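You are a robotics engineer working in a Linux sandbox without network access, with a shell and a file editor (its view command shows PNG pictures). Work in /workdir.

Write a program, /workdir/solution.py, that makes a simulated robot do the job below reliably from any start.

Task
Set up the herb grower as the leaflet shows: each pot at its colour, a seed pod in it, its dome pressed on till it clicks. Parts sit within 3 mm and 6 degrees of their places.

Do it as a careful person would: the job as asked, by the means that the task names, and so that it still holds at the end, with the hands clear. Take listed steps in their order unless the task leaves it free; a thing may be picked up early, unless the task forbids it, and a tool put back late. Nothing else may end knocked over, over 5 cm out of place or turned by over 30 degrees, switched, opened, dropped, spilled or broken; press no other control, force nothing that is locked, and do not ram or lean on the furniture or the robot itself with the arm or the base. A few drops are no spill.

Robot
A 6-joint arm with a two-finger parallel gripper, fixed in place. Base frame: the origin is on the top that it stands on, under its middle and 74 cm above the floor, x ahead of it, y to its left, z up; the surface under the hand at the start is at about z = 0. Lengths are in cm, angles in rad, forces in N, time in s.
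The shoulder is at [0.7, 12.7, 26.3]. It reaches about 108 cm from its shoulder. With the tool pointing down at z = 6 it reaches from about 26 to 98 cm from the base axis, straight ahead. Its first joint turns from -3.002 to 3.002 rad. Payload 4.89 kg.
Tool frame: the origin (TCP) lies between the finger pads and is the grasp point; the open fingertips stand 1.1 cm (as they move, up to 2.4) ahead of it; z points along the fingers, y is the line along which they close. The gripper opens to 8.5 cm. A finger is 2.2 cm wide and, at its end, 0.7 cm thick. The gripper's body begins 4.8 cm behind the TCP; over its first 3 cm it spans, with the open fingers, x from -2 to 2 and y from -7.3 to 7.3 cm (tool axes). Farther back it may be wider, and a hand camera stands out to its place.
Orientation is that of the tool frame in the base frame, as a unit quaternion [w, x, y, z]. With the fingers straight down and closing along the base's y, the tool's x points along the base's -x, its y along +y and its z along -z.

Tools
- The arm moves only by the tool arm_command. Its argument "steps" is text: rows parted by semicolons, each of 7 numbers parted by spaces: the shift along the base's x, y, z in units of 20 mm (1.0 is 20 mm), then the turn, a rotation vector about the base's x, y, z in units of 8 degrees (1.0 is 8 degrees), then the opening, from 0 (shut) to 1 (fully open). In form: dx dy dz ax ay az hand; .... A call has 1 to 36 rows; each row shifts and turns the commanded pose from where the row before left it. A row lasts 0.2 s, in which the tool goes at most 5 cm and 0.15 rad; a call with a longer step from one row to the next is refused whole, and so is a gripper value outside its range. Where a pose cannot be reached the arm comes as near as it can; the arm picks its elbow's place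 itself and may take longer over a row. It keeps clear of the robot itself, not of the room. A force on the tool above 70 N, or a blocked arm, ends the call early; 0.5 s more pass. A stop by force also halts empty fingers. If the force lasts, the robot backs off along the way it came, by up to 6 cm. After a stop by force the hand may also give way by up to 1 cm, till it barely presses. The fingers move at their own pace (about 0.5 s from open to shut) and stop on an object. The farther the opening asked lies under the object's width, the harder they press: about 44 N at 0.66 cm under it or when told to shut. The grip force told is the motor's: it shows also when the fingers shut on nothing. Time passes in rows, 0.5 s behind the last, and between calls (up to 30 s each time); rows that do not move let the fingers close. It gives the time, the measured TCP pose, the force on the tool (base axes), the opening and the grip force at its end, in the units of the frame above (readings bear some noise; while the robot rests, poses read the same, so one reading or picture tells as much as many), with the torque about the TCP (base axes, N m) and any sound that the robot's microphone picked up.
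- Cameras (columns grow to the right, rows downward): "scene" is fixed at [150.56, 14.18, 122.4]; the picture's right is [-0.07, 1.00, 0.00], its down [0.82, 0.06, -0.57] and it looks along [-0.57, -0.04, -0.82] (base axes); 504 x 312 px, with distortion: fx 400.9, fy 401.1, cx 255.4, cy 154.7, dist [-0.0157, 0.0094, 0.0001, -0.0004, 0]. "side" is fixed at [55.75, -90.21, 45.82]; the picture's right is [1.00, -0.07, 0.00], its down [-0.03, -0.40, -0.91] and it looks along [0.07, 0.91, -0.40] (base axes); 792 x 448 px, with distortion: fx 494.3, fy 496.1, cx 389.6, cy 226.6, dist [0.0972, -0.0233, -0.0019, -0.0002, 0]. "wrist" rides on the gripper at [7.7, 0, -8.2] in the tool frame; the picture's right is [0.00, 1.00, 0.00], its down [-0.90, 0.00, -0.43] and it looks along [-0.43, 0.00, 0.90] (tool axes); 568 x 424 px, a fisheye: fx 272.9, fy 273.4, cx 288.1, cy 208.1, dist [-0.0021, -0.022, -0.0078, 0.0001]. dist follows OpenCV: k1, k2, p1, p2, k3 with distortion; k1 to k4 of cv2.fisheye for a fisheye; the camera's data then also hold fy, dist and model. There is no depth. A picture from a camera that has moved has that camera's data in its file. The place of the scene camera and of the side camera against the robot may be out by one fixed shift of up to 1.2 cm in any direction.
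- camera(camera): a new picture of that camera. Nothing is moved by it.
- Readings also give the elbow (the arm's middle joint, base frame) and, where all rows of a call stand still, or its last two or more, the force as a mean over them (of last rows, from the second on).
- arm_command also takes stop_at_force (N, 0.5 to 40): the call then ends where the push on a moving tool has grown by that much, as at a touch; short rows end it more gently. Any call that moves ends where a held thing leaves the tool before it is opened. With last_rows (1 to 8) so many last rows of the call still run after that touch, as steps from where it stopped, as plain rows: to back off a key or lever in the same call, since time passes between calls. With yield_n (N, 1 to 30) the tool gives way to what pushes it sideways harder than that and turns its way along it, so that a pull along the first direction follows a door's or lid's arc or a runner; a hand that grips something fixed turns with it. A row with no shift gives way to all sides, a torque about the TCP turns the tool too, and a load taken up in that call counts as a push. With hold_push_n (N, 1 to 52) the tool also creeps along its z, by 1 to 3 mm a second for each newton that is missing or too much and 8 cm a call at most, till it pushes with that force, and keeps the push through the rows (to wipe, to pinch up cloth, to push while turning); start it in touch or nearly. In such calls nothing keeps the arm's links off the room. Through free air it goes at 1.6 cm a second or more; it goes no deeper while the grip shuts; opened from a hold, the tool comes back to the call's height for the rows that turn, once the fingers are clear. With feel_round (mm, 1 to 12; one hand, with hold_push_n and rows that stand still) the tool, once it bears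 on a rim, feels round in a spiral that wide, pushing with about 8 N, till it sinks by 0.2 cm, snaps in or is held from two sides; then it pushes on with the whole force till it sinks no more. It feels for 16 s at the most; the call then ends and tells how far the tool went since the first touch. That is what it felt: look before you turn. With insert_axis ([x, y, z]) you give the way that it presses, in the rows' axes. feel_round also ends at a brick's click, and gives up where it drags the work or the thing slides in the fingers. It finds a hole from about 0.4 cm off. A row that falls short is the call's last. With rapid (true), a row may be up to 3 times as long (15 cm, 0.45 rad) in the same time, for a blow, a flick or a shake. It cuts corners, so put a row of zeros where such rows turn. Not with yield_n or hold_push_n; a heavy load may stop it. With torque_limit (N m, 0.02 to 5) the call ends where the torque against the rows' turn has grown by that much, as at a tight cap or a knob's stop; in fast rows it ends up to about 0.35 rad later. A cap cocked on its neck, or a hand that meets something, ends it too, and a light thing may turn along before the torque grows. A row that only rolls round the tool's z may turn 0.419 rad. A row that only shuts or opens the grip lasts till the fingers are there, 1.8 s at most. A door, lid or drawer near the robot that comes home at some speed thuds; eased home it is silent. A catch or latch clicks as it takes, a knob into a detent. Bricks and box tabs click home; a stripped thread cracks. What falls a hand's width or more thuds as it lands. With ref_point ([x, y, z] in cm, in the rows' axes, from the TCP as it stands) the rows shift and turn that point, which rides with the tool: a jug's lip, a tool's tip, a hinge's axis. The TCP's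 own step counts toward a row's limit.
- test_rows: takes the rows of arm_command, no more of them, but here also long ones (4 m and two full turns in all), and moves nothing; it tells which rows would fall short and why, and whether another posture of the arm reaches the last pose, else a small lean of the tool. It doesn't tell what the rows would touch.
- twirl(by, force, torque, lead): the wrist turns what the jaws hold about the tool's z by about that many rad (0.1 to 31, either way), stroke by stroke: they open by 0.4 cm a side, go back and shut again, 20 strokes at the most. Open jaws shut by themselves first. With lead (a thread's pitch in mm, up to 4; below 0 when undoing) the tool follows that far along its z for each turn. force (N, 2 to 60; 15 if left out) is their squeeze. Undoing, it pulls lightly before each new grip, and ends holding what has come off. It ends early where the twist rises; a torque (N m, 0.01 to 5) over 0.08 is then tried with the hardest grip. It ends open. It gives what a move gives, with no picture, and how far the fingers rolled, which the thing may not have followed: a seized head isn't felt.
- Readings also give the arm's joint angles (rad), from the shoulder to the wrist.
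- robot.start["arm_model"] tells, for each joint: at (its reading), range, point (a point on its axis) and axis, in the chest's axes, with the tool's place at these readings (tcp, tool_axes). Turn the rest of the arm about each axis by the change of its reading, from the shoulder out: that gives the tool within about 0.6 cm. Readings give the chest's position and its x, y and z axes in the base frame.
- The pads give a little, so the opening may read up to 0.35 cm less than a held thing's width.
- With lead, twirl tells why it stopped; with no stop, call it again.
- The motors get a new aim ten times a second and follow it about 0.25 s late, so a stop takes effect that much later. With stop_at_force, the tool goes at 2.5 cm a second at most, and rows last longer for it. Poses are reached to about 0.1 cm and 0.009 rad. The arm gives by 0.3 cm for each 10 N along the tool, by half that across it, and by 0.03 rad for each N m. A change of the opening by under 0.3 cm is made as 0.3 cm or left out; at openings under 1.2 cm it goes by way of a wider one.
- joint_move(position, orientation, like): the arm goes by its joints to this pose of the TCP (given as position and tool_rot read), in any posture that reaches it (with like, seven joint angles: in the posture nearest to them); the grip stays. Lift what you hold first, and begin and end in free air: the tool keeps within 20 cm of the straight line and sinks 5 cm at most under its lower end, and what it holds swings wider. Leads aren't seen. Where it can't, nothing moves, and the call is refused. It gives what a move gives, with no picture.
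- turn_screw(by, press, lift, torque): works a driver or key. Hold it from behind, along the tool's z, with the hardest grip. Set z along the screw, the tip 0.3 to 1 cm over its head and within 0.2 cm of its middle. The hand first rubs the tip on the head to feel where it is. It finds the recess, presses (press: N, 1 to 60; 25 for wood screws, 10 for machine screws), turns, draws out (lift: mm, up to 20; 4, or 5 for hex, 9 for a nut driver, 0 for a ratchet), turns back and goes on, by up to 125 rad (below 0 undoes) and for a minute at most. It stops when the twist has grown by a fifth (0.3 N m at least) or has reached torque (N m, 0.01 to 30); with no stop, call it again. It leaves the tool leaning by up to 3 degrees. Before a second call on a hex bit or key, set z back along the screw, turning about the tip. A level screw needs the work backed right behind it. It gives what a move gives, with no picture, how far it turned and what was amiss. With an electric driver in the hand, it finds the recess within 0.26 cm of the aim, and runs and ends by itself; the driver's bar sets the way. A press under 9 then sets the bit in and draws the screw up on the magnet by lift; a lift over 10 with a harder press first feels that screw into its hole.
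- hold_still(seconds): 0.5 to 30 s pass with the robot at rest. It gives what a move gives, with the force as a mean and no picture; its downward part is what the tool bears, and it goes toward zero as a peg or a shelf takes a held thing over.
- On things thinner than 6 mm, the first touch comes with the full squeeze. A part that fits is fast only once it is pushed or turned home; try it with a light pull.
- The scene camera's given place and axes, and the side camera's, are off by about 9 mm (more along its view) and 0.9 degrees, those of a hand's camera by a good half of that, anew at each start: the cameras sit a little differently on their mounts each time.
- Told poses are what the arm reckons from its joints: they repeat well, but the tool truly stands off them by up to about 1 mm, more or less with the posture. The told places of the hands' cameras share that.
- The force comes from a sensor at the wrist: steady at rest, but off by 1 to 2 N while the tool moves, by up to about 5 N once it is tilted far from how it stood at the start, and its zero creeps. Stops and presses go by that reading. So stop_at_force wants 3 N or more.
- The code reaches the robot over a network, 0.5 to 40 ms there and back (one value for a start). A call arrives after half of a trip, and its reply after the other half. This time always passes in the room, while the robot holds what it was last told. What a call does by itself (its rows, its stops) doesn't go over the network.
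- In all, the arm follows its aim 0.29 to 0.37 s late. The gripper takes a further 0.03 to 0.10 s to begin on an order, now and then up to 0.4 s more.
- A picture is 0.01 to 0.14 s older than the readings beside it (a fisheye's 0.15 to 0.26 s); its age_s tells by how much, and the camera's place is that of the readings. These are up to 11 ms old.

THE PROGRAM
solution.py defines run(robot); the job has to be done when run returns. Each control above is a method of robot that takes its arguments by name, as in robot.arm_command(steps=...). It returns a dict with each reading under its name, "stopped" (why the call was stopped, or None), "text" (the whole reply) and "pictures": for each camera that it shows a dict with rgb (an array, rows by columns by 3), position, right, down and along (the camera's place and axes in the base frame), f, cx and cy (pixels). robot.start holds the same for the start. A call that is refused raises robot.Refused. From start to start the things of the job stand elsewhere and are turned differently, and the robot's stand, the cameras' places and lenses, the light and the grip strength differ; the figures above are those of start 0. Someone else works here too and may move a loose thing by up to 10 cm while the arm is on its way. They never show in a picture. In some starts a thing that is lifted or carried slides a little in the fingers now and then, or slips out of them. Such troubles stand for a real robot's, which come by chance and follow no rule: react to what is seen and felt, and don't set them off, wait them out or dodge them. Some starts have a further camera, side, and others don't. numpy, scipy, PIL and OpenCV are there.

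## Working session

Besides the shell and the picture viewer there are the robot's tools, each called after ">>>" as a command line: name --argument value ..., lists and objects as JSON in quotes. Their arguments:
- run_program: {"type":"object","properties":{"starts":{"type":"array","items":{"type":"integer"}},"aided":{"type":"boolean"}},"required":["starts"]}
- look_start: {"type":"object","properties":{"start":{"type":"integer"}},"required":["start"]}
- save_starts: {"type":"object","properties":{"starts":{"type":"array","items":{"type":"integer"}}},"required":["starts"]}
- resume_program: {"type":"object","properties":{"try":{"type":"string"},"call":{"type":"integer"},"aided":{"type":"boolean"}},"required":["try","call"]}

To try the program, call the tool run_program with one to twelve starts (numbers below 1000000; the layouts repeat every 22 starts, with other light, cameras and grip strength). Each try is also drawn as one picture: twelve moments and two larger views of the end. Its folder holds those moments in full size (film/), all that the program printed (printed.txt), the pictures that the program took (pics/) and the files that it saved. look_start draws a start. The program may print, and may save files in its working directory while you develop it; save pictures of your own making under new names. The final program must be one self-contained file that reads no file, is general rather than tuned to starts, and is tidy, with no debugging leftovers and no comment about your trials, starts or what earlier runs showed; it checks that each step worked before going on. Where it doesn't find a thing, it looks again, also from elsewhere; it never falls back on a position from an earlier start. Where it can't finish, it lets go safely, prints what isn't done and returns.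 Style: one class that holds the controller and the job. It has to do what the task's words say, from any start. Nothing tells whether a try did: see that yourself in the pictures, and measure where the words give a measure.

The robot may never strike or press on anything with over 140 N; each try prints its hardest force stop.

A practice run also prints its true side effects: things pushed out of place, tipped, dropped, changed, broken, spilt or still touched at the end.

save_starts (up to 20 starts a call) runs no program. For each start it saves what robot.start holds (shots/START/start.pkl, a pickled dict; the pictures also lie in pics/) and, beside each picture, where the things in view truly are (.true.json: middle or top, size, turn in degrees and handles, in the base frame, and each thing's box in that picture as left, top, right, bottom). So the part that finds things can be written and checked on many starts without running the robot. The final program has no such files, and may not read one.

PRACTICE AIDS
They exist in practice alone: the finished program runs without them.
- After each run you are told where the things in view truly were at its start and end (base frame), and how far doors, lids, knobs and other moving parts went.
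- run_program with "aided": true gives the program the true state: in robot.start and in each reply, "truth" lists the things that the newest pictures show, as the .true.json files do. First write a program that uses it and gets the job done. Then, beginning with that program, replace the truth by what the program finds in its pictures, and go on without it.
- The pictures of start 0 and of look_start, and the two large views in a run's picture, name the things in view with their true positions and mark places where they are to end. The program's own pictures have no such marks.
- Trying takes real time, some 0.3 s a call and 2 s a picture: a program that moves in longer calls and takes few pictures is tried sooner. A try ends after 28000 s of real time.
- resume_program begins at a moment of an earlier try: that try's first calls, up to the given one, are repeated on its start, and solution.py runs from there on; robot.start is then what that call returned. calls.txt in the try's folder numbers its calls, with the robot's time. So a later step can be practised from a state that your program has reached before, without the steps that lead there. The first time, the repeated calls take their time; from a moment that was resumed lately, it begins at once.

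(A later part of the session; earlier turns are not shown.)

>>> run_program --starts '[524,528,530,533,534,535,536,538,540,543,544,548]' --aided false

```text
start 524: the program ran to its end; ended at 932 s after 504 calls; force stops 0; side effects: none; picture: runs/033_start524/film.png
truly, at the start (base frame, cm): herb grower base middle [55.3, 8.9, 3.5], turned 47.0 degrees; bamboo deck middle [86.0, 20.4, 2.0], turned 122.0 degrees; water gauge middle [95.5, 42.3, 5.4], turned -148.0 degrees; green net pot middle [48.1, -15.5, 3.4], turned -135.0 degrees; peat seed pod middle [42.1, -21.6, 3.5], turned -135.0 degrees; purple net pot middle [69.9, -13.0, 2.6], turned -16.0 degrees; peat seed pod middle [56.9, -38.5, 2.7], turned -169.0 degrees; yellow net pot middle [42.4, -9.9, 3.4], turned -135.0 degrees; peat seed pod middle [36.8, -13.9, 3.5], turned 8.0 degrees; red net pot middle [52.9, -22.5, 3.4], turned 141.0 degrees; peat seed pod middle [47.7, -27.2, 3.5], turned -135.0 degrees; lamp post middle [105.3, 26.7, 2.4], turned 32.0 degrees; grow lamp middle [95.8, 26.6, 3.4], turned -58.0 degrees; seedling dome middle [36.1, -27.6, 2.5], turned -135.0 degrees; seedling dome middle [50.0, -41.8, 2.5], turned -15.0 degrees; seedling dome middle [29.9, -18.9, 2.5], turned 135.0 degrees
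truly, at the end (base frame, cm): herb grower base middle [55.3, 8.9, 3.5], turned 47.0 degrees; bamboo deck middle [56.4, 7.8, 6.6], turned 48.0 degrees; water gauge middle [65.2, 16.3, 6.6], turned -175.0 degrees; green net pot middle [48.7, 0.6, 6.0], turned -102.0 degrees; peat seed pod middle [52.7, 4.8, 6.5], turned -89.0 degrees; purple net pot middle [52.8, 4.9, 6.0], turned -12.0 degrees; peat seed pod middle [56.8, 9.6, 6.5], turned -101.0 degrees; yellow net pot middle [56.8, 9.5, 6.0], turned -102.0 degrees; peat seed pod middle [60.9, 13.7, 6.5], turned 52.0 degrees; red net pot middle [60.9, 13.9, 6.0], turned 158.0 degrees; peat seed pod middle [48.7, 0.6, 6.5], turned -103.0 degrees; lamp post middle [52.1, 11.9, 13.5], turned 47.0 degrees; grow lamp middle [54.5, 9.6, 22.2], turned 47.0 degrees; seedling dome middle [52.8, 4.9, 9.0], turned -72.0 degrees; seedling dome middle [56.8, 9.5, 9.0], turned 63.0 degrees; seedling dome middle [60.9, 13.9, 9.0], turned 153.0 degrees
The herb grower is set up.

start 528: the program ran to its end; ended at 855 s after 394 calls; force stops 0; side effects: none; picture: runs/033_start528/film.png
truly, at the start (base frame, cm): herb grower base middle [56.3, 8.7, 3.5], turned 45.0 degrees; bamboo deck middle [86.7, 20.3, 2.0], turned 138.0 degrees; water gauge middle [90.1, 43.9, 5.4], turned -132.0 degrees; green net pot middle [48.1, -15.5, 3.4], turned -135.0 degrees; peat seed pod middle [44.1, -20.0, 3.5], turned -52.0 degrees; purple net pot middle [67.8, -22.2, 2.1], turned 133.0 degrees; peat seed pod middle [56.2, -34.8, 3.5], turned 124.0 degrees; yellow net pot middle [42.6, -6.6, 3.4], turned 10.0 degrees; peat seed pod middle [20.4, -5.6, 2.7], turned 6.0 degrees; red net pot middle [53.7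, -21.2, 3.4], turned -135.0 degrees; peat seed pod middle [51.6, -29.1, 3.5], turned 86.0 degrees; lamp post middle [103.7, 31.4, 2.4], turned 48.0 degrees; grow lamp middle [94.5, 28.8, 3.4], turned -42.0 degrees; seedling dome middle [38.9, -26.3, 2.5], turned -47.0 degrees; seedling dome middle [45.3, -40.9, 2.5], turned -175.0 degrees; seedling dome middle [31.5, -20.4, 2.5], turned 51.0 degrees
truly, at the end (base frame, cm): herb grower base middle [56.3, 8.7, 3.5], turned 45.0 degrees; bamboo deck middle [57.4, 7.6, 6.6], turned 45.0 degrees; water gauge middle [66.6, 15.7, 6.6], turned -163.0 degrees; green net pot middle [49.5, 0.7, 6.0], turned -150.0 degrees; peat seed pod middle [49.5, 0.7, 6.5], turned -26.0 degrees; purple net pot middle [53.6, 4.9, 6.0], turned 46.0 degrees; peat seed pod middle [53.7, 5.0, 6.5], turned 175.0 degrees; yellow net pot middle [57.8, 9.2, 6.0], turned 100.0 degrees; peat seed pod middle [17.5, -13.5, 1.4], turned -32.0 degrees; red net pot middle [62.1, 13.5, 6.0], turned -69.0 degrees; peat seed pod middle [57.7, 9.1, 6.5], turned 136.0 degrees; lamp post middle [103.7, 31.4, 2.4], turned 48.0 degrees; grow lamp middle [94.5, 28.8, 3.4], turned -42.0 degrees; seedling dome middle [38.9, -26.3, 2.5], turned -47.0 degrees; seedling dome middle [45.3, -40.9, 2.5], turned -175.0 degrees; seedling dome middle [31.5, -20.4, 2.5], turned 51.0 degrees
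The pod is no longer where it was seen.
Stopped: the pod could not be fitted. Not fitted: lamp, post, pod, dome, dome, dome, dome.

start 530: the program ran to its end; ended at 908 s after 498 calls; force stops 0; side effects: none; picture: runs/033_start530/film.png
truly, at the start (base frame, cm): herb grower base middle [48.8, 2.1, 3.5], turned 45.0 degrees; bamboo deck middle [79.1, 14.1, 2.0], turned 136.0 degrees; water gauge middle [83.0, 37.7, 5.4], turned -134.0 degrees; green net pot middle [40.2, -20.4, 3.4], turned -125.0 degrees; peat seed pod middle [35.5, -26.7, 3.5], turned 65.0 degrees; purple net pot middle [62.5, -17.6, 2.6], turned -116.0 degrees; peat seed pod middle [51.1, -40.4, 3.5], turned -44.0 degrees; yellow net pot middle [36.1, -14.1, 3.4], turned -172.0 degrees; peat seed pod middle [28.9, -20.7, 3.5], turned 61.0 degrees; red net pot middle [44.6, -29.9, 3.4], turned 130.0 degrees; peat seed pod middle [39.6, -34.4, 3.5], turned -135.0 degrees; lamp post middle [96.3, 24.9, 2.4], turned 46.0 degrees; grow lamp middle [87.1, 22.4, 3.4], turned -44.0 degrees; seedling dome middle [27.9, -34.6, 2.5], turned -135.0 degrees; seedling dome middle [41.8, -44.9, 2.5], turned 98.0 degrees; seedling dome middle [22.3, -28.9, 2.5], turned -135.0 degrees
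truly, at the end (base frame, cm): herb grower base middle [48.8, 2.1, 3.5], turned 45.0 degrees; bamboo deck middle [49.9, 1.1, 6.6], turned 45.0 degrees; water gauge middle [59.1, 9.1, 6.6], turned -149.0 degrees; green net pot middle [42.0, -5.7, 6.0], turned -110.0 degrees; peat seed pod middle [42.0, -5.8, 6.5], turned 99.0 degrees; purple net pot middle [46.1, -1.5, 6.0], turned -116.0 degrees; peat seed pod middle [50.2, 2.6, 6.5], turned 14.0 degrees; yellow net pot middle [50.4, 2.6, 6.0], turned 169.0 degrees; peat seed pod middle [54.5, 6.9, 6.5], turned 113.0 degrees; red net pot middle [54.6, 7.0, 6.0], turned -167.0 degrees; peat seed pod middle [46.3, -1.4, 6.5], turned -66.0 degrees; lamp post middle [45.7, 5.2, 13.5], turned 45.0 degrees; grow lamp middle [48.0, 2.9, 22.2], turned 45.0 degrees; seedling dome middle [50.4, 2.6, 9.0], turned -136.0 degrees; seedling dome middle [42.0, -5.7, 9.0], turned 114.0 degrees; seedling dome middle [54.6, 7.0, 9.0], turned -135.0 degrees
The herb grower is set up.

start 533: the program ran to its end; ended at 1101 s after 576 calls; force stops 0; side effects: none; picture: runs/033_start533/film.png
truly, at the start (base frame, cm): herb grower base middle [53.3, 4.7, 3.5], turned 41.0 degrees; bamboo deck middle [84.5, 13.6, 2.0], turned 150.0 degrees; water gauge middle [82.6, 37.4, 5.4], turned -120.0 degrees; green net pot middle [44.5, -19.1, 3.4], turned -135.0 degrees; peat seed pod middle [35.4, -24.5, 3.5], turned -37.0 degrees; purple net pot middle [56.5, -18.3, 2.6], turned 139.0 degrees; peat seed pod middle [51.9, -33.1, 3.5], turned -134.0 degrees; yellow net pot middle [40.1, -10.4, 3.4], turned 156.0 degrees; peat seed pod middle [24.9, -9.9, 2.7], turned -159.0 degrees; red net pot middle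 [50.2, -24.7, 3.4], turned -135.0 degrees; peat seed pod middle [44.2, -30.8, 3.5], turned -135.0 degrees; lamp post middle [98.6, 28.2, 2.4], turned 60.0 degrees; grow lamp middle [90.2, 23.6, 3.4], turned -30.0 degrees; seedling dome middle [31.3, -32.3, 2.5], turned 69.0 degrees; seedling dome middle [49.9, -44.8, 2.2], turned 62.0 degrees; seedling dome middle [26.0, -26.2, 2.5], turned -64.0 degrees
truly, at the end (base frame, cm): herb grower base middle [53.3, 4.7, 3.5], turned 41.0 degrees; bamboo deck middle [54.3, 3.6, 6.6], turned 41.0 degrees; water gauge middle [64.1, 11.0, 6.6], turned -138.0 degrees; green net pot middle [46.0, -2.7, 6.0], turned -109.0 degrees; peat seed pod middle [50.6, 1.2, 6.5], turned 4.0 degrees; purple net pot middle [50.5, 1.2, 6.0], turned 151.0 degrees; peat seed pod middle [46.0, -2.7, 6.5], turned -107.0 degrees; yellow net pot middle [54.9, 5.1, 6.0], turned 152.0 degrees; peat seed pod middle [59.6, 9.0, 6.5], turned -137.0 degrees; red net pot middle [59.5, 9.2, 6.0], turned -94.0 degrees; peat seed pod middle [54.9, 5.1, 6.5], turned -79.0 degrees; lamp post middle [50.4, 8.0, 13.5], turned -139.0 degrees; grow lamp middle [52.6, 5.6, 22.2], turned 41.0 degrees; seedling dome middle [46.0, -2.7, 9.0], turned 140.0 degrees; seedling dome middle [50.5, 1.2, 9.0], turned 91.0 degrees; seedling dome middle [59.5, 9.2, 9.0], turned 8.0 degrees
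The dome has slipped out of the fingers.
The dome is no longer where it was seen.
The post has slipped out of the fingers.
The herb grower is set up.

start 534: the program ran to its end; ended at 963 s after 507 calls; force stops 0; side effects: none; picture: runs/033_start534/film.png
truly, at the start (base frame, cm): herb grower base middle [58.0, 8.3, 3.5], turned 43.0 degrees; bamboo deck middle [81.9, 19.7, 2.0], turned 133.0 degrees; water gauge middle [87.1, 43.0, 5.4], turned -137.0 degrees; green net pot middle [48.1, -15.5, 3.4], turned -135.0 degrees; peat seed pod middle [42.1, -21.6, 3.5], turned -135.0 degrees; purple net pot middle [62.2, -15.2, 2.6], turned 114.0 degrees; peat seed pod middle [56.5, -39.3, 2.7], turned -44.0 degrees; yellow net pot middle [42.0, -10.9, 3.4], turned -34.0 degrees; peat seed pod middle [36.4, -15.9, 3.5], turned -135.0 degrees; red net pot middle [55.9, -22.5, 3.4], turned 134.0 degrees; peat seed pod middle [44.1, -27.3, 3.5], turned 145.0 degrees; lamp post middle [99.7, 29.5, 2.4], turned 43.0 degrees; grow lamp middle [90.3, 27.6, 3.4], turned -47.0 degrees; seedling dome middle [36.1, -27.6, 2.5], turned -135.0 degrees; seedling dome middle [48.9, -36.2, 2.5], turned 59.0 degrees; seedling dome middle [31.3, -19.2, 2.5], turned -42.0 degrees
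truly, at the end (base frame, cm): herb grower base middle [58.0, 8.3, 3.5], turned 43.0 degrees; bamboo deck middle [59.0, 7.2, 6.6], turned 43.0 degrees; water gauge middle [68.4, 15.0, 6.6], turned -168.0 degrees; green net pot middle [50.8, 0.6, 6.0], turned -122.0 degrees; peat seed pod middle [55.1, 4.8, 6.5], turned -91.0 degrees; purple net pot middle [55.2, 4.8, 6.0], turned 129.0 degrees; peat seed pod middle [50.8, 0.5, 6.5], turned -2.0 degrees; yellow net pot middle [59.5, 8.9, 6.0], turned -5.0 degrees; peat seed pod middle [63.8, 12.9, 6.5], turned -91.0 degrees; red net pot middle [63.9, 13.0, 6.0], turned 178.0 degrees; peat seed pod middle [59.5, 8.8, 6.5], turned -158.0 degrees; lamp post middle [55.1, 11.6, 13.5], turned 43.0 degrees; grow lamp middle [57.4, 9.2, 22.2], turned 43.0 degrees; seedling dome middle [50.8, 0.6, 9.0], turned -77.0 degrees; seedling dome middle [55.2, 4.8, 9.0], turned 73.0 degrees; seedling dome middle [63.9, 13.0, 9.0], turned -44.0 degrees
The herb grower is set up.

start 535: the program ran to its end; ended at 1327 s after 650 calls; force stops 0; side effects: none; picture: runs/033_start535/film.png
truly, at the start (base frame, cm): herb grower base middle [55.5, 9.0, 3.5], turned 51.0 degrees; bamboo deck middle [87.1, 22.1, 2.0], turned 129.0 degrees; water gauge middle [93.7, 45.0, 5.4], turned -141.0 degrees; green net pot middle [48.1, -15.5, 3.4], turned -135.0 degrees; peat seed pod middle [40.2, -21.3, 3.5], turned 169.0 degrees; purple net pot middle [63.0, -28.2, 3.4], turned -29.0 degrees; peat seed pod middle [60.0, -36.6, 2.7], turned 41.0 degrees; yellow net pot middle [42.3, -5.5, 3.4], turned 41.0 degrees; peat seed pod middle [38.5, -12.2, 3.5], turned -173.0 degrees; red net pot middle [53.7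, -21.2, 3.4], turned -135.0 degrees; peat seed pod middle [48.7, -24.0, 3.5], turned 45.0 degrees; lamp post middle [105.5, 30.7, 2.4], turned 39.0 degrees; grow lamp middle [96.0, 29.4, 3.4], turned -51.0 degrees; seedling dome middle [36.1, -27.6, 2.5], turned -135.0 degrees; seedling dome middle [42.1, -51.1, 1.7], turned 128.0 degrees; seedling dome middle [30.4, -21.9, 2.5], turned -135.0 degrees
truly, at the end (base frame, cm): herb grower base middle [55.5, 9.0, 3.5], turned 51.0 degrees; bamboo deck middle [56.6, 8.1, 6.6], turned 51.0 degrees; water gauge middle [64.8, 17.1, 6.6], turned -164.0 degrees; green net pot middle [49.4, 0.4, 6.0], turned -129.0 degrees; peat seed pod middle [49.5, 0.4, 6.5], turned -167.0 degrees; purple net pot middle [53.2, 5.1, 6.0], turned -9.0 degrees; peat seed pod middle [56.8, 9.6, 6.5], turned 69.0 degrees; yellow net pot middle [56.9, 9.7, 6.0], turned 19.0 degrees; peat seed pod middle [60.7, 14.4, 6.5], turned -128.0 degrees; red net pot middle [60.7, 14.5, 6.0], turned -114.0 degrees; peat seed pod middle [53.2, 5.0, 6.5], turned 84.0 degrees; lamp post middle [52.1, 11.8, 13.5], turned 51.0 degrees; grow lamp middle [54.7, 9.9, 22.2], turned 51.0 degrees; seedling dome middle [60.7, 14.5, 9.0], turned -98.0 degrees; seedling dome middle [53.2, 5.1, 9.0], turned 119.0 degrees; seedling dome middle [56.9, 9.7, 9.0], turned -114.0 degrees
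The herb grower is set up.

start 536: the program ran to its end; ended at 1059 s after 552 calls; force stops 0; side effects: none; picture: runs/033_start536/film.png
truly, at the start (base frame, cm): herb grower base middle [49.7, 2.5, 3.5], turned -51.0 degrees; bamboo deck middle [83.3, 13.4, 2.0], turned 140.0 degrees; water gauge middle [85.6, 37.1, 5.4], turned -130.0 degrees; green net pot middle [42.6, -20.3, 3.4], turned 76.0 degrees; peat seed pod middle [38.5, -25.1, 3.5], turned -135.0 degrees; purple net pot middle [59.3, -28.1, 3.4], turned -25.0 degrees; peat seed pod middle [52.3, -39.2, 3.5], turned -111.0 degrees; yellow net pot middle [38.9, -13.4, 3.4], turned -135.0 degrees; peat seed pod middle [20.2, -14.1, 2.7], turned -58.0 degrees; red net pot middle [51.7, -22.7, 3.4], turned 22.0 degrees; peat seed pod middle [47.7, -29.8, 3.5], turned -46.0 degrees; lamp post middle [99.8, 25.2, 2.4], turned 50.0 degrees; grow lamp middle [90.7, 22.2, 3.4], turned -40.0 degrees; seedling dome middle [32.5, -31.1, 2.5], turned -135.0 degrees; seedling dome middle [44.6, -43.7, 2.5], turned -78.0 degrees; seedling dome middle [26.8, -22.4, 2.5], turned -145.0 degrees
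truly, at the end (base frame, cm): herb grower base middle [49.7, 2.5, 3.5], turned -51.0 degrees; bamboo deck middle [48.5, 1.5, 6.6], turned -51.0 degrees; water gauge middle [55.7, -8.4, 6.6], turned -165.0 degrees; green net pot middle [42.4, 10.2, 6.0], turned 144.0 degrees; peat seed pod middle [42.3, 10.2, 6.5], turned -81.0 degrees; purple net pot middle [46.3, 5.6, 6.0], turned -7.0 degrees; peat seed pod middle [46.2, 5.7, 6.5], turned -51.0 degrees; yellow net pot middle [50.1, 0.9, 6.0], turned -111.0 degrees; peat seed pod middle [50.0, 1.0, 6.5], turned 24.0 degrees; red net pot middle [53.8, -3.7, 6.0], turned 45.0 degrees; peat seed pod middle [53.7, -3.8, 6.5], turned -51.0 degrees; lamp post middle [53.1, 5.3, 13.5], turned 39.0 degrees; grow lamp middle [50.6, 3.2, 22.2], turned -51.0 degrees; seedling dome middle [46.3, 5.6, 9.0], turned -51.0 degrees; seedling dome middle [42.4, 10.2, 9.0], turned -11.0 degrees; seedling dome middle [53.8, -3.7, 9.0], turned -121.0 degrees
The pod has slipped out of the fingers.
The pod has slipped out of the fingers.
The herb grower is set up.

start 538: the program ran to its end; ended at 990 s after 527 calls; force stops 0; side effects: none; picture: runs/033_start538/film.png
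truly, at the start (base frame, cm): herb grower base middle [52.3, 5.7, 3.5], turned 45.0 degrees; bamboo deck middle [86.8, 15.2, 2.0], turned 140.0 degrees; water gauge middle [89.3, 39.0, 5.4], turned -130.0 degrees; green net pot middle [45.7, -18.8, 3.4], turned 142.0 degrees; peat seed pod middle [36.9, -27.9, 3.5], turned 92.0 degrees; purple net pot middle [61.0, -22.2, 2.6], turned -96.0 degrees; peat seed pod middle [50.1, -38.3, 3.5], turned -176.0 degrees; yellow net pot middle [38.8, -14.1, 3.4], turned -140.0 degrees; peat seed pod middle [32.3, -16.0, 3.5], turned -1.0 degrees; red net pot middle [52.3, -29.7, 3.4], turned 40.0 degrees; peat seed pod middle [44.8, -30.1, 3.5], turned 32.0 degrees; lamp post middle [103.4, 27.0, 2.4], turned 50.0 degrees; grow lamp middle [94.3, 24.0, 3.4], turned -40.0 degrees; seedling dome middle [31.0, -31.2, 2.5], turned -140.0 degrees; seedling dome middle [47.7, -45.7, 2.2], turned 34.0 degrees; seedling dome middle [25.8, -25.1, 2.5], turned -140.0 degrees
truly, at the end (base frame, cm): herb grower base middle [52.3, 5.7, 3.5], turned 45.0 degrees; bamboo deck middle [53.4, 4.6, 6.6], turned 45.0 degrees; water gauge middle [62.6, 12.7, 6.6], turned -144.0 degrees; green net pot middle [45.5, -2.3, 6.0], turned 155.0 degrees; peat seed pod middle [45.4, -2.3, 6.5], turned 123.0 degrees; purple net pot middle [49.7, 1.9, 6.0], turned -97.0 degrees; peat seed pod middle [49.5, 1.9, 6.5], turned -131.0 degrees; yellow net pot middle [53.9, 6.2, 6.0], turned -125.0 degrees; peat seed pod middle [53.8, 6.2, 6.5], turned 45.0 degrees; red net pot middle [58.1, 10.5, 6.0], turned 93.0 degrees; peat seed pod middle [58.3, 10.5, 6.5], turned -46.0 degrees; lamp post middle [49.2, 8.8, 13.5], turned 45.0 degrees; grow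 lamp middle [51.5, 6.5, 22.2], turned 45.0 degrees; seedling dome middle [49.7, 1.9, 9.0], turned -95.0 degrees; seedling dome middle [45.5, -2.3, 9.0], turned 33.0 degrees; seedling dome middle [58.1, 10.5, 9.0], turned -124.0 degrees
The pod has slipped out of the fingers.
The herb grower is set up.

start 540: the program ran to its end; ended at 937 s after 503 calls; force stops 0; side effects: none; picture: runs/033_start540/film.png
truly, at the start (base frame, cm): herb grower base middle [49.0, -0.1, 3.5], turned 42.0 degrees; bamboo deck middle [79.6, 11.4, 2.0], turned 133.0 degrees; water gauge middle [84.8, 34.7, 5.4], turned -137.0 degrees; green net pot middle [40.3, -23.8, 3.4], turned 27.0 degrees; peat seed pod middle [36.3, -30.8, 3.5], turned 87.0 degrees; purple net pot middle [62.4, -23.5, 2.6], turned 95.0 degrees; peat seed pod middle [46.3, -39.9, 3.5], turned -135.0 degrees; yellow net pot middle [35.4, -17.0, 3.4], turned -135.0 degrees; peat seed pod middle [27.0, -21.5, 3.5], turned -175.0 degrees; red net pot middle [49.1, -31.2, 3.4], turned -41.0 degrees; peat seed pod middle [40.7, -34.3, 3.5], turned -135.0 degrees; lamp post middle [97.4, 21.2, 2.4], turned 43.0 degrees; grow lamp middle [88.0, 19.3, 3.4], turned -47.0 degrees; seedling dome middle [29.0, -34.6, 2.5], turned -135.0 degrees; seedling dome middle [45.5, -50.3, 2.1], turned 85.0 degrees; seedling dome middle [23.3, -29.0, 2.5], turned -135.0 degrees
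truly, at the end (base frame, cm): herb grower base middle [49.0, -0.1, 3.5], turned 42.0 degrees; bamboo deck middle [50.0, -1.2, 6.6], turned 42.0 degrees; water gauge middle [59.6, 6.5, 6.6], turned -139.0 degrees; green net pot middle [41.8, -7.6, 6.0], turned 56.0 degrees; peat seed pod middle [46.2, -3.6, 6.5], turned 148.0 degrees; purple net pot middle [46.2, -3.6, 6.0], turned 121.0 degrees; peat seed pod middle [50.7, 0.5, 6.5], turned -78.0 degrees; yellow net pot middle [50.7, 0.5, 6.0], turned -107.0 degrees; peat seed pod middle [55.2, 4.5, 6.5], turned -123.0 degrees; red net pot middle [55.1, 4.5, 6.0], turned 2.0 degrees; peat seed pod middle [41.8, -7.5, 6.5], turned -93.0 degrees; lamp post middle [46.1, 3.2, 13.5], turned 42.0 degrees; grow lamp middle [48.3, 0.7, 22.2], turned 42.0 degrees; seedling dome middle [41.8, -7.6, 9.0], turned -122.0 degrees; seedling dome middle [50.7, 0.5, 9.0], turned 111.0 degrees; seedling dome middle [55.1, 4.5, 9.0], turned -153.0 degrees
The herb grower is set up.

start 543: the program ran to its end; ended at 944 s after 511 calls; force stops 0; side effects: none; picture: runs/033_start543/film.png
truly, at the start (base frame, cm): herb grower base middle [54.1, 4.8, 3.5], turned 41.0 degrees; bamboo deck middle [82.4, 14.2, 2.0], turned 131.0 degrees; water gauge middle [88.5, 37.3, 5.4], turned -139.0 degrees; green net pot middle [44.5, -19.1, 3.4], turned -135.0 degrees; peat seed pod middle [35.4, -25.0, 3.5], turned -58.0 degrees; purple net pot middle [53.9, -17.0, 2.6], turned -27.0 degrees; peat seed pod middle [59.0, -38.8, 2.7], turned -94.0 degrees; yellow net pot middle [38.9, -13.4, 3.4], turned -135.0 degrees; peat seed pod middle [32.9, -19.4, 3.5], turned -135.0 degrees; red net pot middle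 [50.2, -24.7, 3.4], turned -135.0 degrees; peat seed pod middle [42.9, -33.9, 3.5], turned 11.0 degrees; lamp post middle [100.5, 23.3, 2.4], turned 41.0 degrees; grow lamp middle [91.1, 21.7, 3.4], turned -49.0 degrees; seedling dome middle [32.5, -31.1, 2.5], turned -135.0 degrees; seedling dome middle [42.9, -45.7, 2.5], turned 75.0 degrees; seedling dome middle [26.9, -25.5, 2.5], turned -135.0 degrees
truly, at the end (base frame, cm): herb grower base middle [54.1, 4.8, 3.5], turned 41.0 degrees; bamboo deck middle [55.1, 3.7, 6.6], turned 41.0 degrees; water gauge middle [64.9, 11.2, 6.6], turned -159.0 degrees; green net pot middle [46.7, -2.5, 6.0], turned -109.0 degrees; peat seed pod middle [51.1, 1.5, 6.5], turned -14.0 degrees; purple net pot middle [51.2, 1.5, 6.0], turned -18.0 degrees; peat seed pod middle [55.7, 5.2, 6.5], turned -40.0 degrees; yellow net pot middle [55.8, 5.3, 6.0], turned -93.0 degrees; peat seed pod middle [60.1, 9.3, 6.5], turned -79.0 degrees; red net pot middle [60.2, 9.2, 6.0], turned -109.0 degrees; peat seed pod middle [46.7, -2.4, 6.5], turned 56.0 degrees; lamp post middle [51.1, 8.1, 13.5], turned 41.0 degrees; grow lamp middle [53.3, 5.6, 22.2], turned 41.0 degrees; seedling dome middle [46.7, -2.5, 9.0], turned -94.0 degrees; seedling dome middle [55.8, 5.3, 9.0], turned 161.0 degrees; seedling dome middle [60.2, 9.2, 9.0], turned -94.0 degrees
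The herb grower is set up.

start 544: the program ran to its end; ended at 116 s after 94 calls; force stops 0; side effects: none; picture: runs/033_start544/film.png
truly, at the start (base frame, cm): herb grower base middle [48.9, 3.2, 3.5], turned -30.0 degrees; bamboo deck middle [74.6, 11.2, 2.0], turned 129.0 degrees; water gauge middle [81.4, 34.1, 5.4], turned -141.0 degrees; green net pot middle [40.5, -21.7, 3.4], turned -133.0 degrees; peat seed pod middle [34.2, -30.0, 3.5], turned -95.0 degrees; purple net pot middle [53.2, -29.6, 3.4], turned -144.0 degrees; peat seed pod middle [48.9, -46.8, 2.7], turned 159.0 degrees; yellow net pot middle [35.5, -12.1, 3.4], turned 8.0 degrees; peat seed pod middle [25.9, -19.9, 3.5], turned 27.0 degrees; red net pot middle [47.1, -25.8, 3.4], turned 135.0 degrees; peat seed pod middle [41.0, -36.9, 3.5], turned 145.0 degrees; lamp post middle [93.1, 19.7, 2.4], turned 39.0 degrees; grow lamp middle [83.6, 18.5, 3.4], turned -51.0 degrees; seedling dome middle [28.7, -34.0, 2.5], turned -133.0 degrees; seedling dome middle [39.2, -49.4, 2.5], turned -178.0 degrees; seedling dome middle [22.9, -28.5, 2.5], turned -133.0 degrees
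truly, at the end (base frame, cm): herb grower base middle [48.9, 3.2, 3.5], turned -30.0 degrees; bamboo deck middle [74.6, 11.2, 2.0], turned 129.0 degrees; water gauge middle [81.4, 34.1, 5.4], turned -141.0 degrees; green net pot middle [40.5, -21.7, 3.4], turned -133.0 degrees; peat seed pod middle [34.2, -30.0, 3.5], turned -95.0 degrees; purple net pot middle [53.2, -29.6, 3.4], turned -144.0 degrees; peat seed pod middle [48.9, -46.8, 2.7], turned 159.0 degrees; yellow net pot middle [35.5, -12.1, 3.4], turned 8.0 degrees; peat seed pod middle [25.9, -19.9, 3.5], turned 27.0 degrees; red net pot middle [47.1, -25.8, 3.4], turned 135.0 degrees; peat seed pod middle [41.0, -36.9, 3.5], turned 145.0 degrees; lamp post middle [93.1, 19.7, 2.4], turned 39.0 degrees; grow lamp middle [83.6, 18.5, 3.4], turned -51.0 degrees; seedling dome middle [28.7, -34.0, 2.5], turned -133.0 degrees; seedling dome middle [39.2, -49.4, 2.5], turned -178.0 degrees; seedling dome middle [22.9, -28.5, 2.5], turned -133.0 degrees
Stopped: the base and the deck were not found. Not fitted: deck, lamp, post, green pot, purple pot, yellow pot, red pot, pod, pod, pod, pod, dome, dome, dome, dome, gauge.

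start 548: the program ran to its end; ended at 939 s after 499 calls; force stops 0; side effects: none; picture: runs/033_start548/film.png
truly, at the start (base frame, cm): herb grower base middle [55.3, 8.7, 3.5], turned 44.0 degrees; bamboo deck middle [87.0, 19.0, 2.0], turned 143.0 degrees; water gauge middle [88.0, 42.8, 5.4], turned -127.0 degrees; green net pot middle [48.1, -15.5, 3.4], turned -135.0 degrees; peat seed pod middle [42.1, -21.6, 3.5], turned -135.0 degrees; purple net pot middle [59.4, -29.4, 3.4], turned -173.0 degrees; peat seed pod middle [53.6, -34.5, 3.5], turned 156.0 degrees; yellow net pot middle [42.9, -6.5, 3.4], turned -145.0 degrees; peat seed pod middle [36.4, -15.9, 3.5], turned -135.0 degrees; red net pot middle [53.7, -21.2, 3.4], turned -135.0 degrees; peat seed pod middle [47.7, -27.2, 3.5], turned -135.0 degrees; lamp post middle [102.8, 31.7, 2.4], turned 53.0 degrees; grow lamp middle [93.9, 28.2, 3.4], turned -37.0 degrees; seedling dome middle [36.1, -27.6, 2.5], turned -135.0 degrees; seedling dome middle [33.7, -41.1, 1.7], turned 33.0 degrees; seedling dome middle [30.4, -21.9, 2.5], turned -135.0 degrees
truly, at the end (base frame, cm): herb grower base middle [55.3, 8.7, 3.5], turned 44.0 degrees; bamboo deck middle [56.2, 7.6, 6.6], turned 44.0 degrees; water gauge middle [65.6, 15.4, 6.6], turned -142.0 degrees; green net pot middle [48.2, 0.9, 6.0], turned -121.0 degrees; peat seed pod middle [56.7, 9.1, 6.5], turned -77.0 degrees; purple net pot middle [52.5, 5.1, 6.0], turned -161.0 degrees; peat seed pod middle [52.5, 5.0, 6.5], turned -156.0 degrees; yellow net pot middle [56.8, 9.1, 6.0], turned -161.0 degrees; peat seed pod middle [61.0, 13.2, 6.5], turned -86.0 degrees; red net pot middle [61.1, 13.3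, 6.0], turned -92.0 degrees; peat seed pod middle [48.2, 0.8, 6.5], turned -106.0 degrees; lamp post middle [52.2, 11.8, 13.5], turned 44.0 degrees; grow lamp middle [54.5, 9.4, 22.2], turned 44.0 degrees; seedling dome middle [52.5, 5.1, 9.0], turned -121.0 degrees; seedling dome middle [56.8, 9.1, 9.0], turned 107.0 degrees; seedling dome middle [61.1, 13.3, 9.0], turned -106.0 degrees
The herb grower is set up.
```

```bash
cd /workdir && ls && md5sum solution.py v/final_D.py && wc -l src/* && cat rec.py && cat runs/033_start544/printed.txt && cat runs/033_start528/printed.txt
```

```text
__pycache__
ba.py
build.sh
col.py
col2.py
crop.py
data.py
dev.py
dg.sh
e1.py
ed.py
ep.py
epv.py
ex1.py
exbase.py
geo.py
harness.py
lg.sh
lib.py
m2.py
m3.py
measure.py
mk499.py
mkexp.py
mont.py
mount2.npy
off.py
ortho.py
ov.py
ov2.py
par.sh
pics
pl.py
pv.py
rec.py
res.py
runs
shots
solution.py
src
st.py
start0
t1.py
t10.py
t10b.py
t11.py
t12.py
t13.py
t14.py
t15.py
t16.py
t17.py
t18.py
t19.py
t2.py
t20.py
t21.py
t22.py
t23.py
t24.py
t25.py
t26.py
t27.py
t28.py
t29.py
t3.py
t30.py
t3b.py
t4.py
t40.py
t41.py
t42.py
t43.py
t44.py
t45.py
t46.py
t47.py
t48.py
t49.py
t5.py
t50.py
t51.py
t52.py
t53.py
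t54.py
t55.py
t56.py
t57.py
t58.py
t59.py
t6.py
t60.py
t7.py
t8.py
t9.py
truth.py
v
x.py
x1.py
x2.py
740a0e5740e09a56deab66d01e02f8a9  solution.py
740a0e5740e09a56deab66d01e02f8a9  v/final_D.py
  213 src/a_geometry.py
  231 src/b_parts.py
  190 src/c_camera.py
  297 src/d_finding.py
  226 src/e_arm.py
  211 src/f_seeing.py
  380 src/g_job.py
 1748 total
"""rebuild(run): an offline Gardener with the stock of an unlogged run; V(n) gives picture file n as a view"""
import glob,json,pickle,cv2,os
exec(''.join(open(f).read() for f in sorted(glob.glob('src/*.py'))))
def rebuild(run):
    st=pickle.load(open('shots/%d/start.pkl'%(int(run.split('start')[1])%22),'rb'))
    g=Gardener(Record(start=st))
    def V(n,gap=8.5):
        f=f'runs/{run}/pics/{n:03d}_wrist.json'; d=json.load(open(f)); d['rgb']=cv2.imread(f[:-4]+'png')[...,::-1]
        return make_view(d,told_pose(d)@inverse(g.camera_in_tool),gap,g.mount)
    ns=sorted(int(f.split('/')[-1].split('_')[0]) for f in glob.glob(f'runs/{run}/pics/*wrist.json'))[1:]
    cache=f'v/rec_{run}.pkl'
    if os.path.exists(cache):
        g.mount,g.table,T,g.outline=pickle.load(open(cache,'rb')); g.overview=[V(n) for n in ns[:13]]
        g.things=[thing(g.kinds[n],P,g.kinds[n].rests[0].shape if n=='gauge' else None) for n,P in T]; g.base=g.things[0]; g.built=[g.base]
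        g.things+=heaps(g.overview,g.table,g.things); g.stock=[Record(**vars(t)) for t in g.things]
    else:
        q=iter(ns); g.survey=lambda swing=0:[V(next(q)) for _ in range(10)]; g.look_at=lambda *a,**k:[V(next(q))]
        g.take_stock(); del g.survey,g.look_at
        pickle.dump((g.mount,g.table,[(t.kind.name,t.pose) for t in g.things if t.kind.name!='heap'],g.outline),open(cache,'wb'))
    return g,V
def assemble(g):
    B=g.base.pose; D=B@pose((0,-1.5,6.2)); new={'deck':[D],'gauge':[D@pose((*GAUGE_HOLE,.8-4.95))],'pod':[],'dome':[]}
    for c,h in zip(('green','purple','yellow','red'),DECK_HOLES):
        P=D@pose((*h,.8-3.58)); new[c+' pot']=[P]; new['pod'].append(P@pose((0,0,.38))); new['dome'].append(P@pose((0,0,3.9)))
    for t in g.things:
        if new.get(t.kind.name): t.pose=new[t.kind.name].pop(); t.shape=t.kind.shape; g.built.append(t)
def fmt(x): return '<%.2f %.2f %.2f z[%.2f %.2f %.2f]>'%(*x[:3,3],*x[:3,2])
Stopped: the base and the deck were not found. Not fitted: deck, lamp, post, green pot, purple pot, yellow pot, red pot, pod, pod, pod, pod, dome, dome, dome, dome, gauge.
The pod is no longer where it was seen.
Stopped: the pod could not be fitted. Not fitted: lamp, post, pod, dome, dome, dome, dome.
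```

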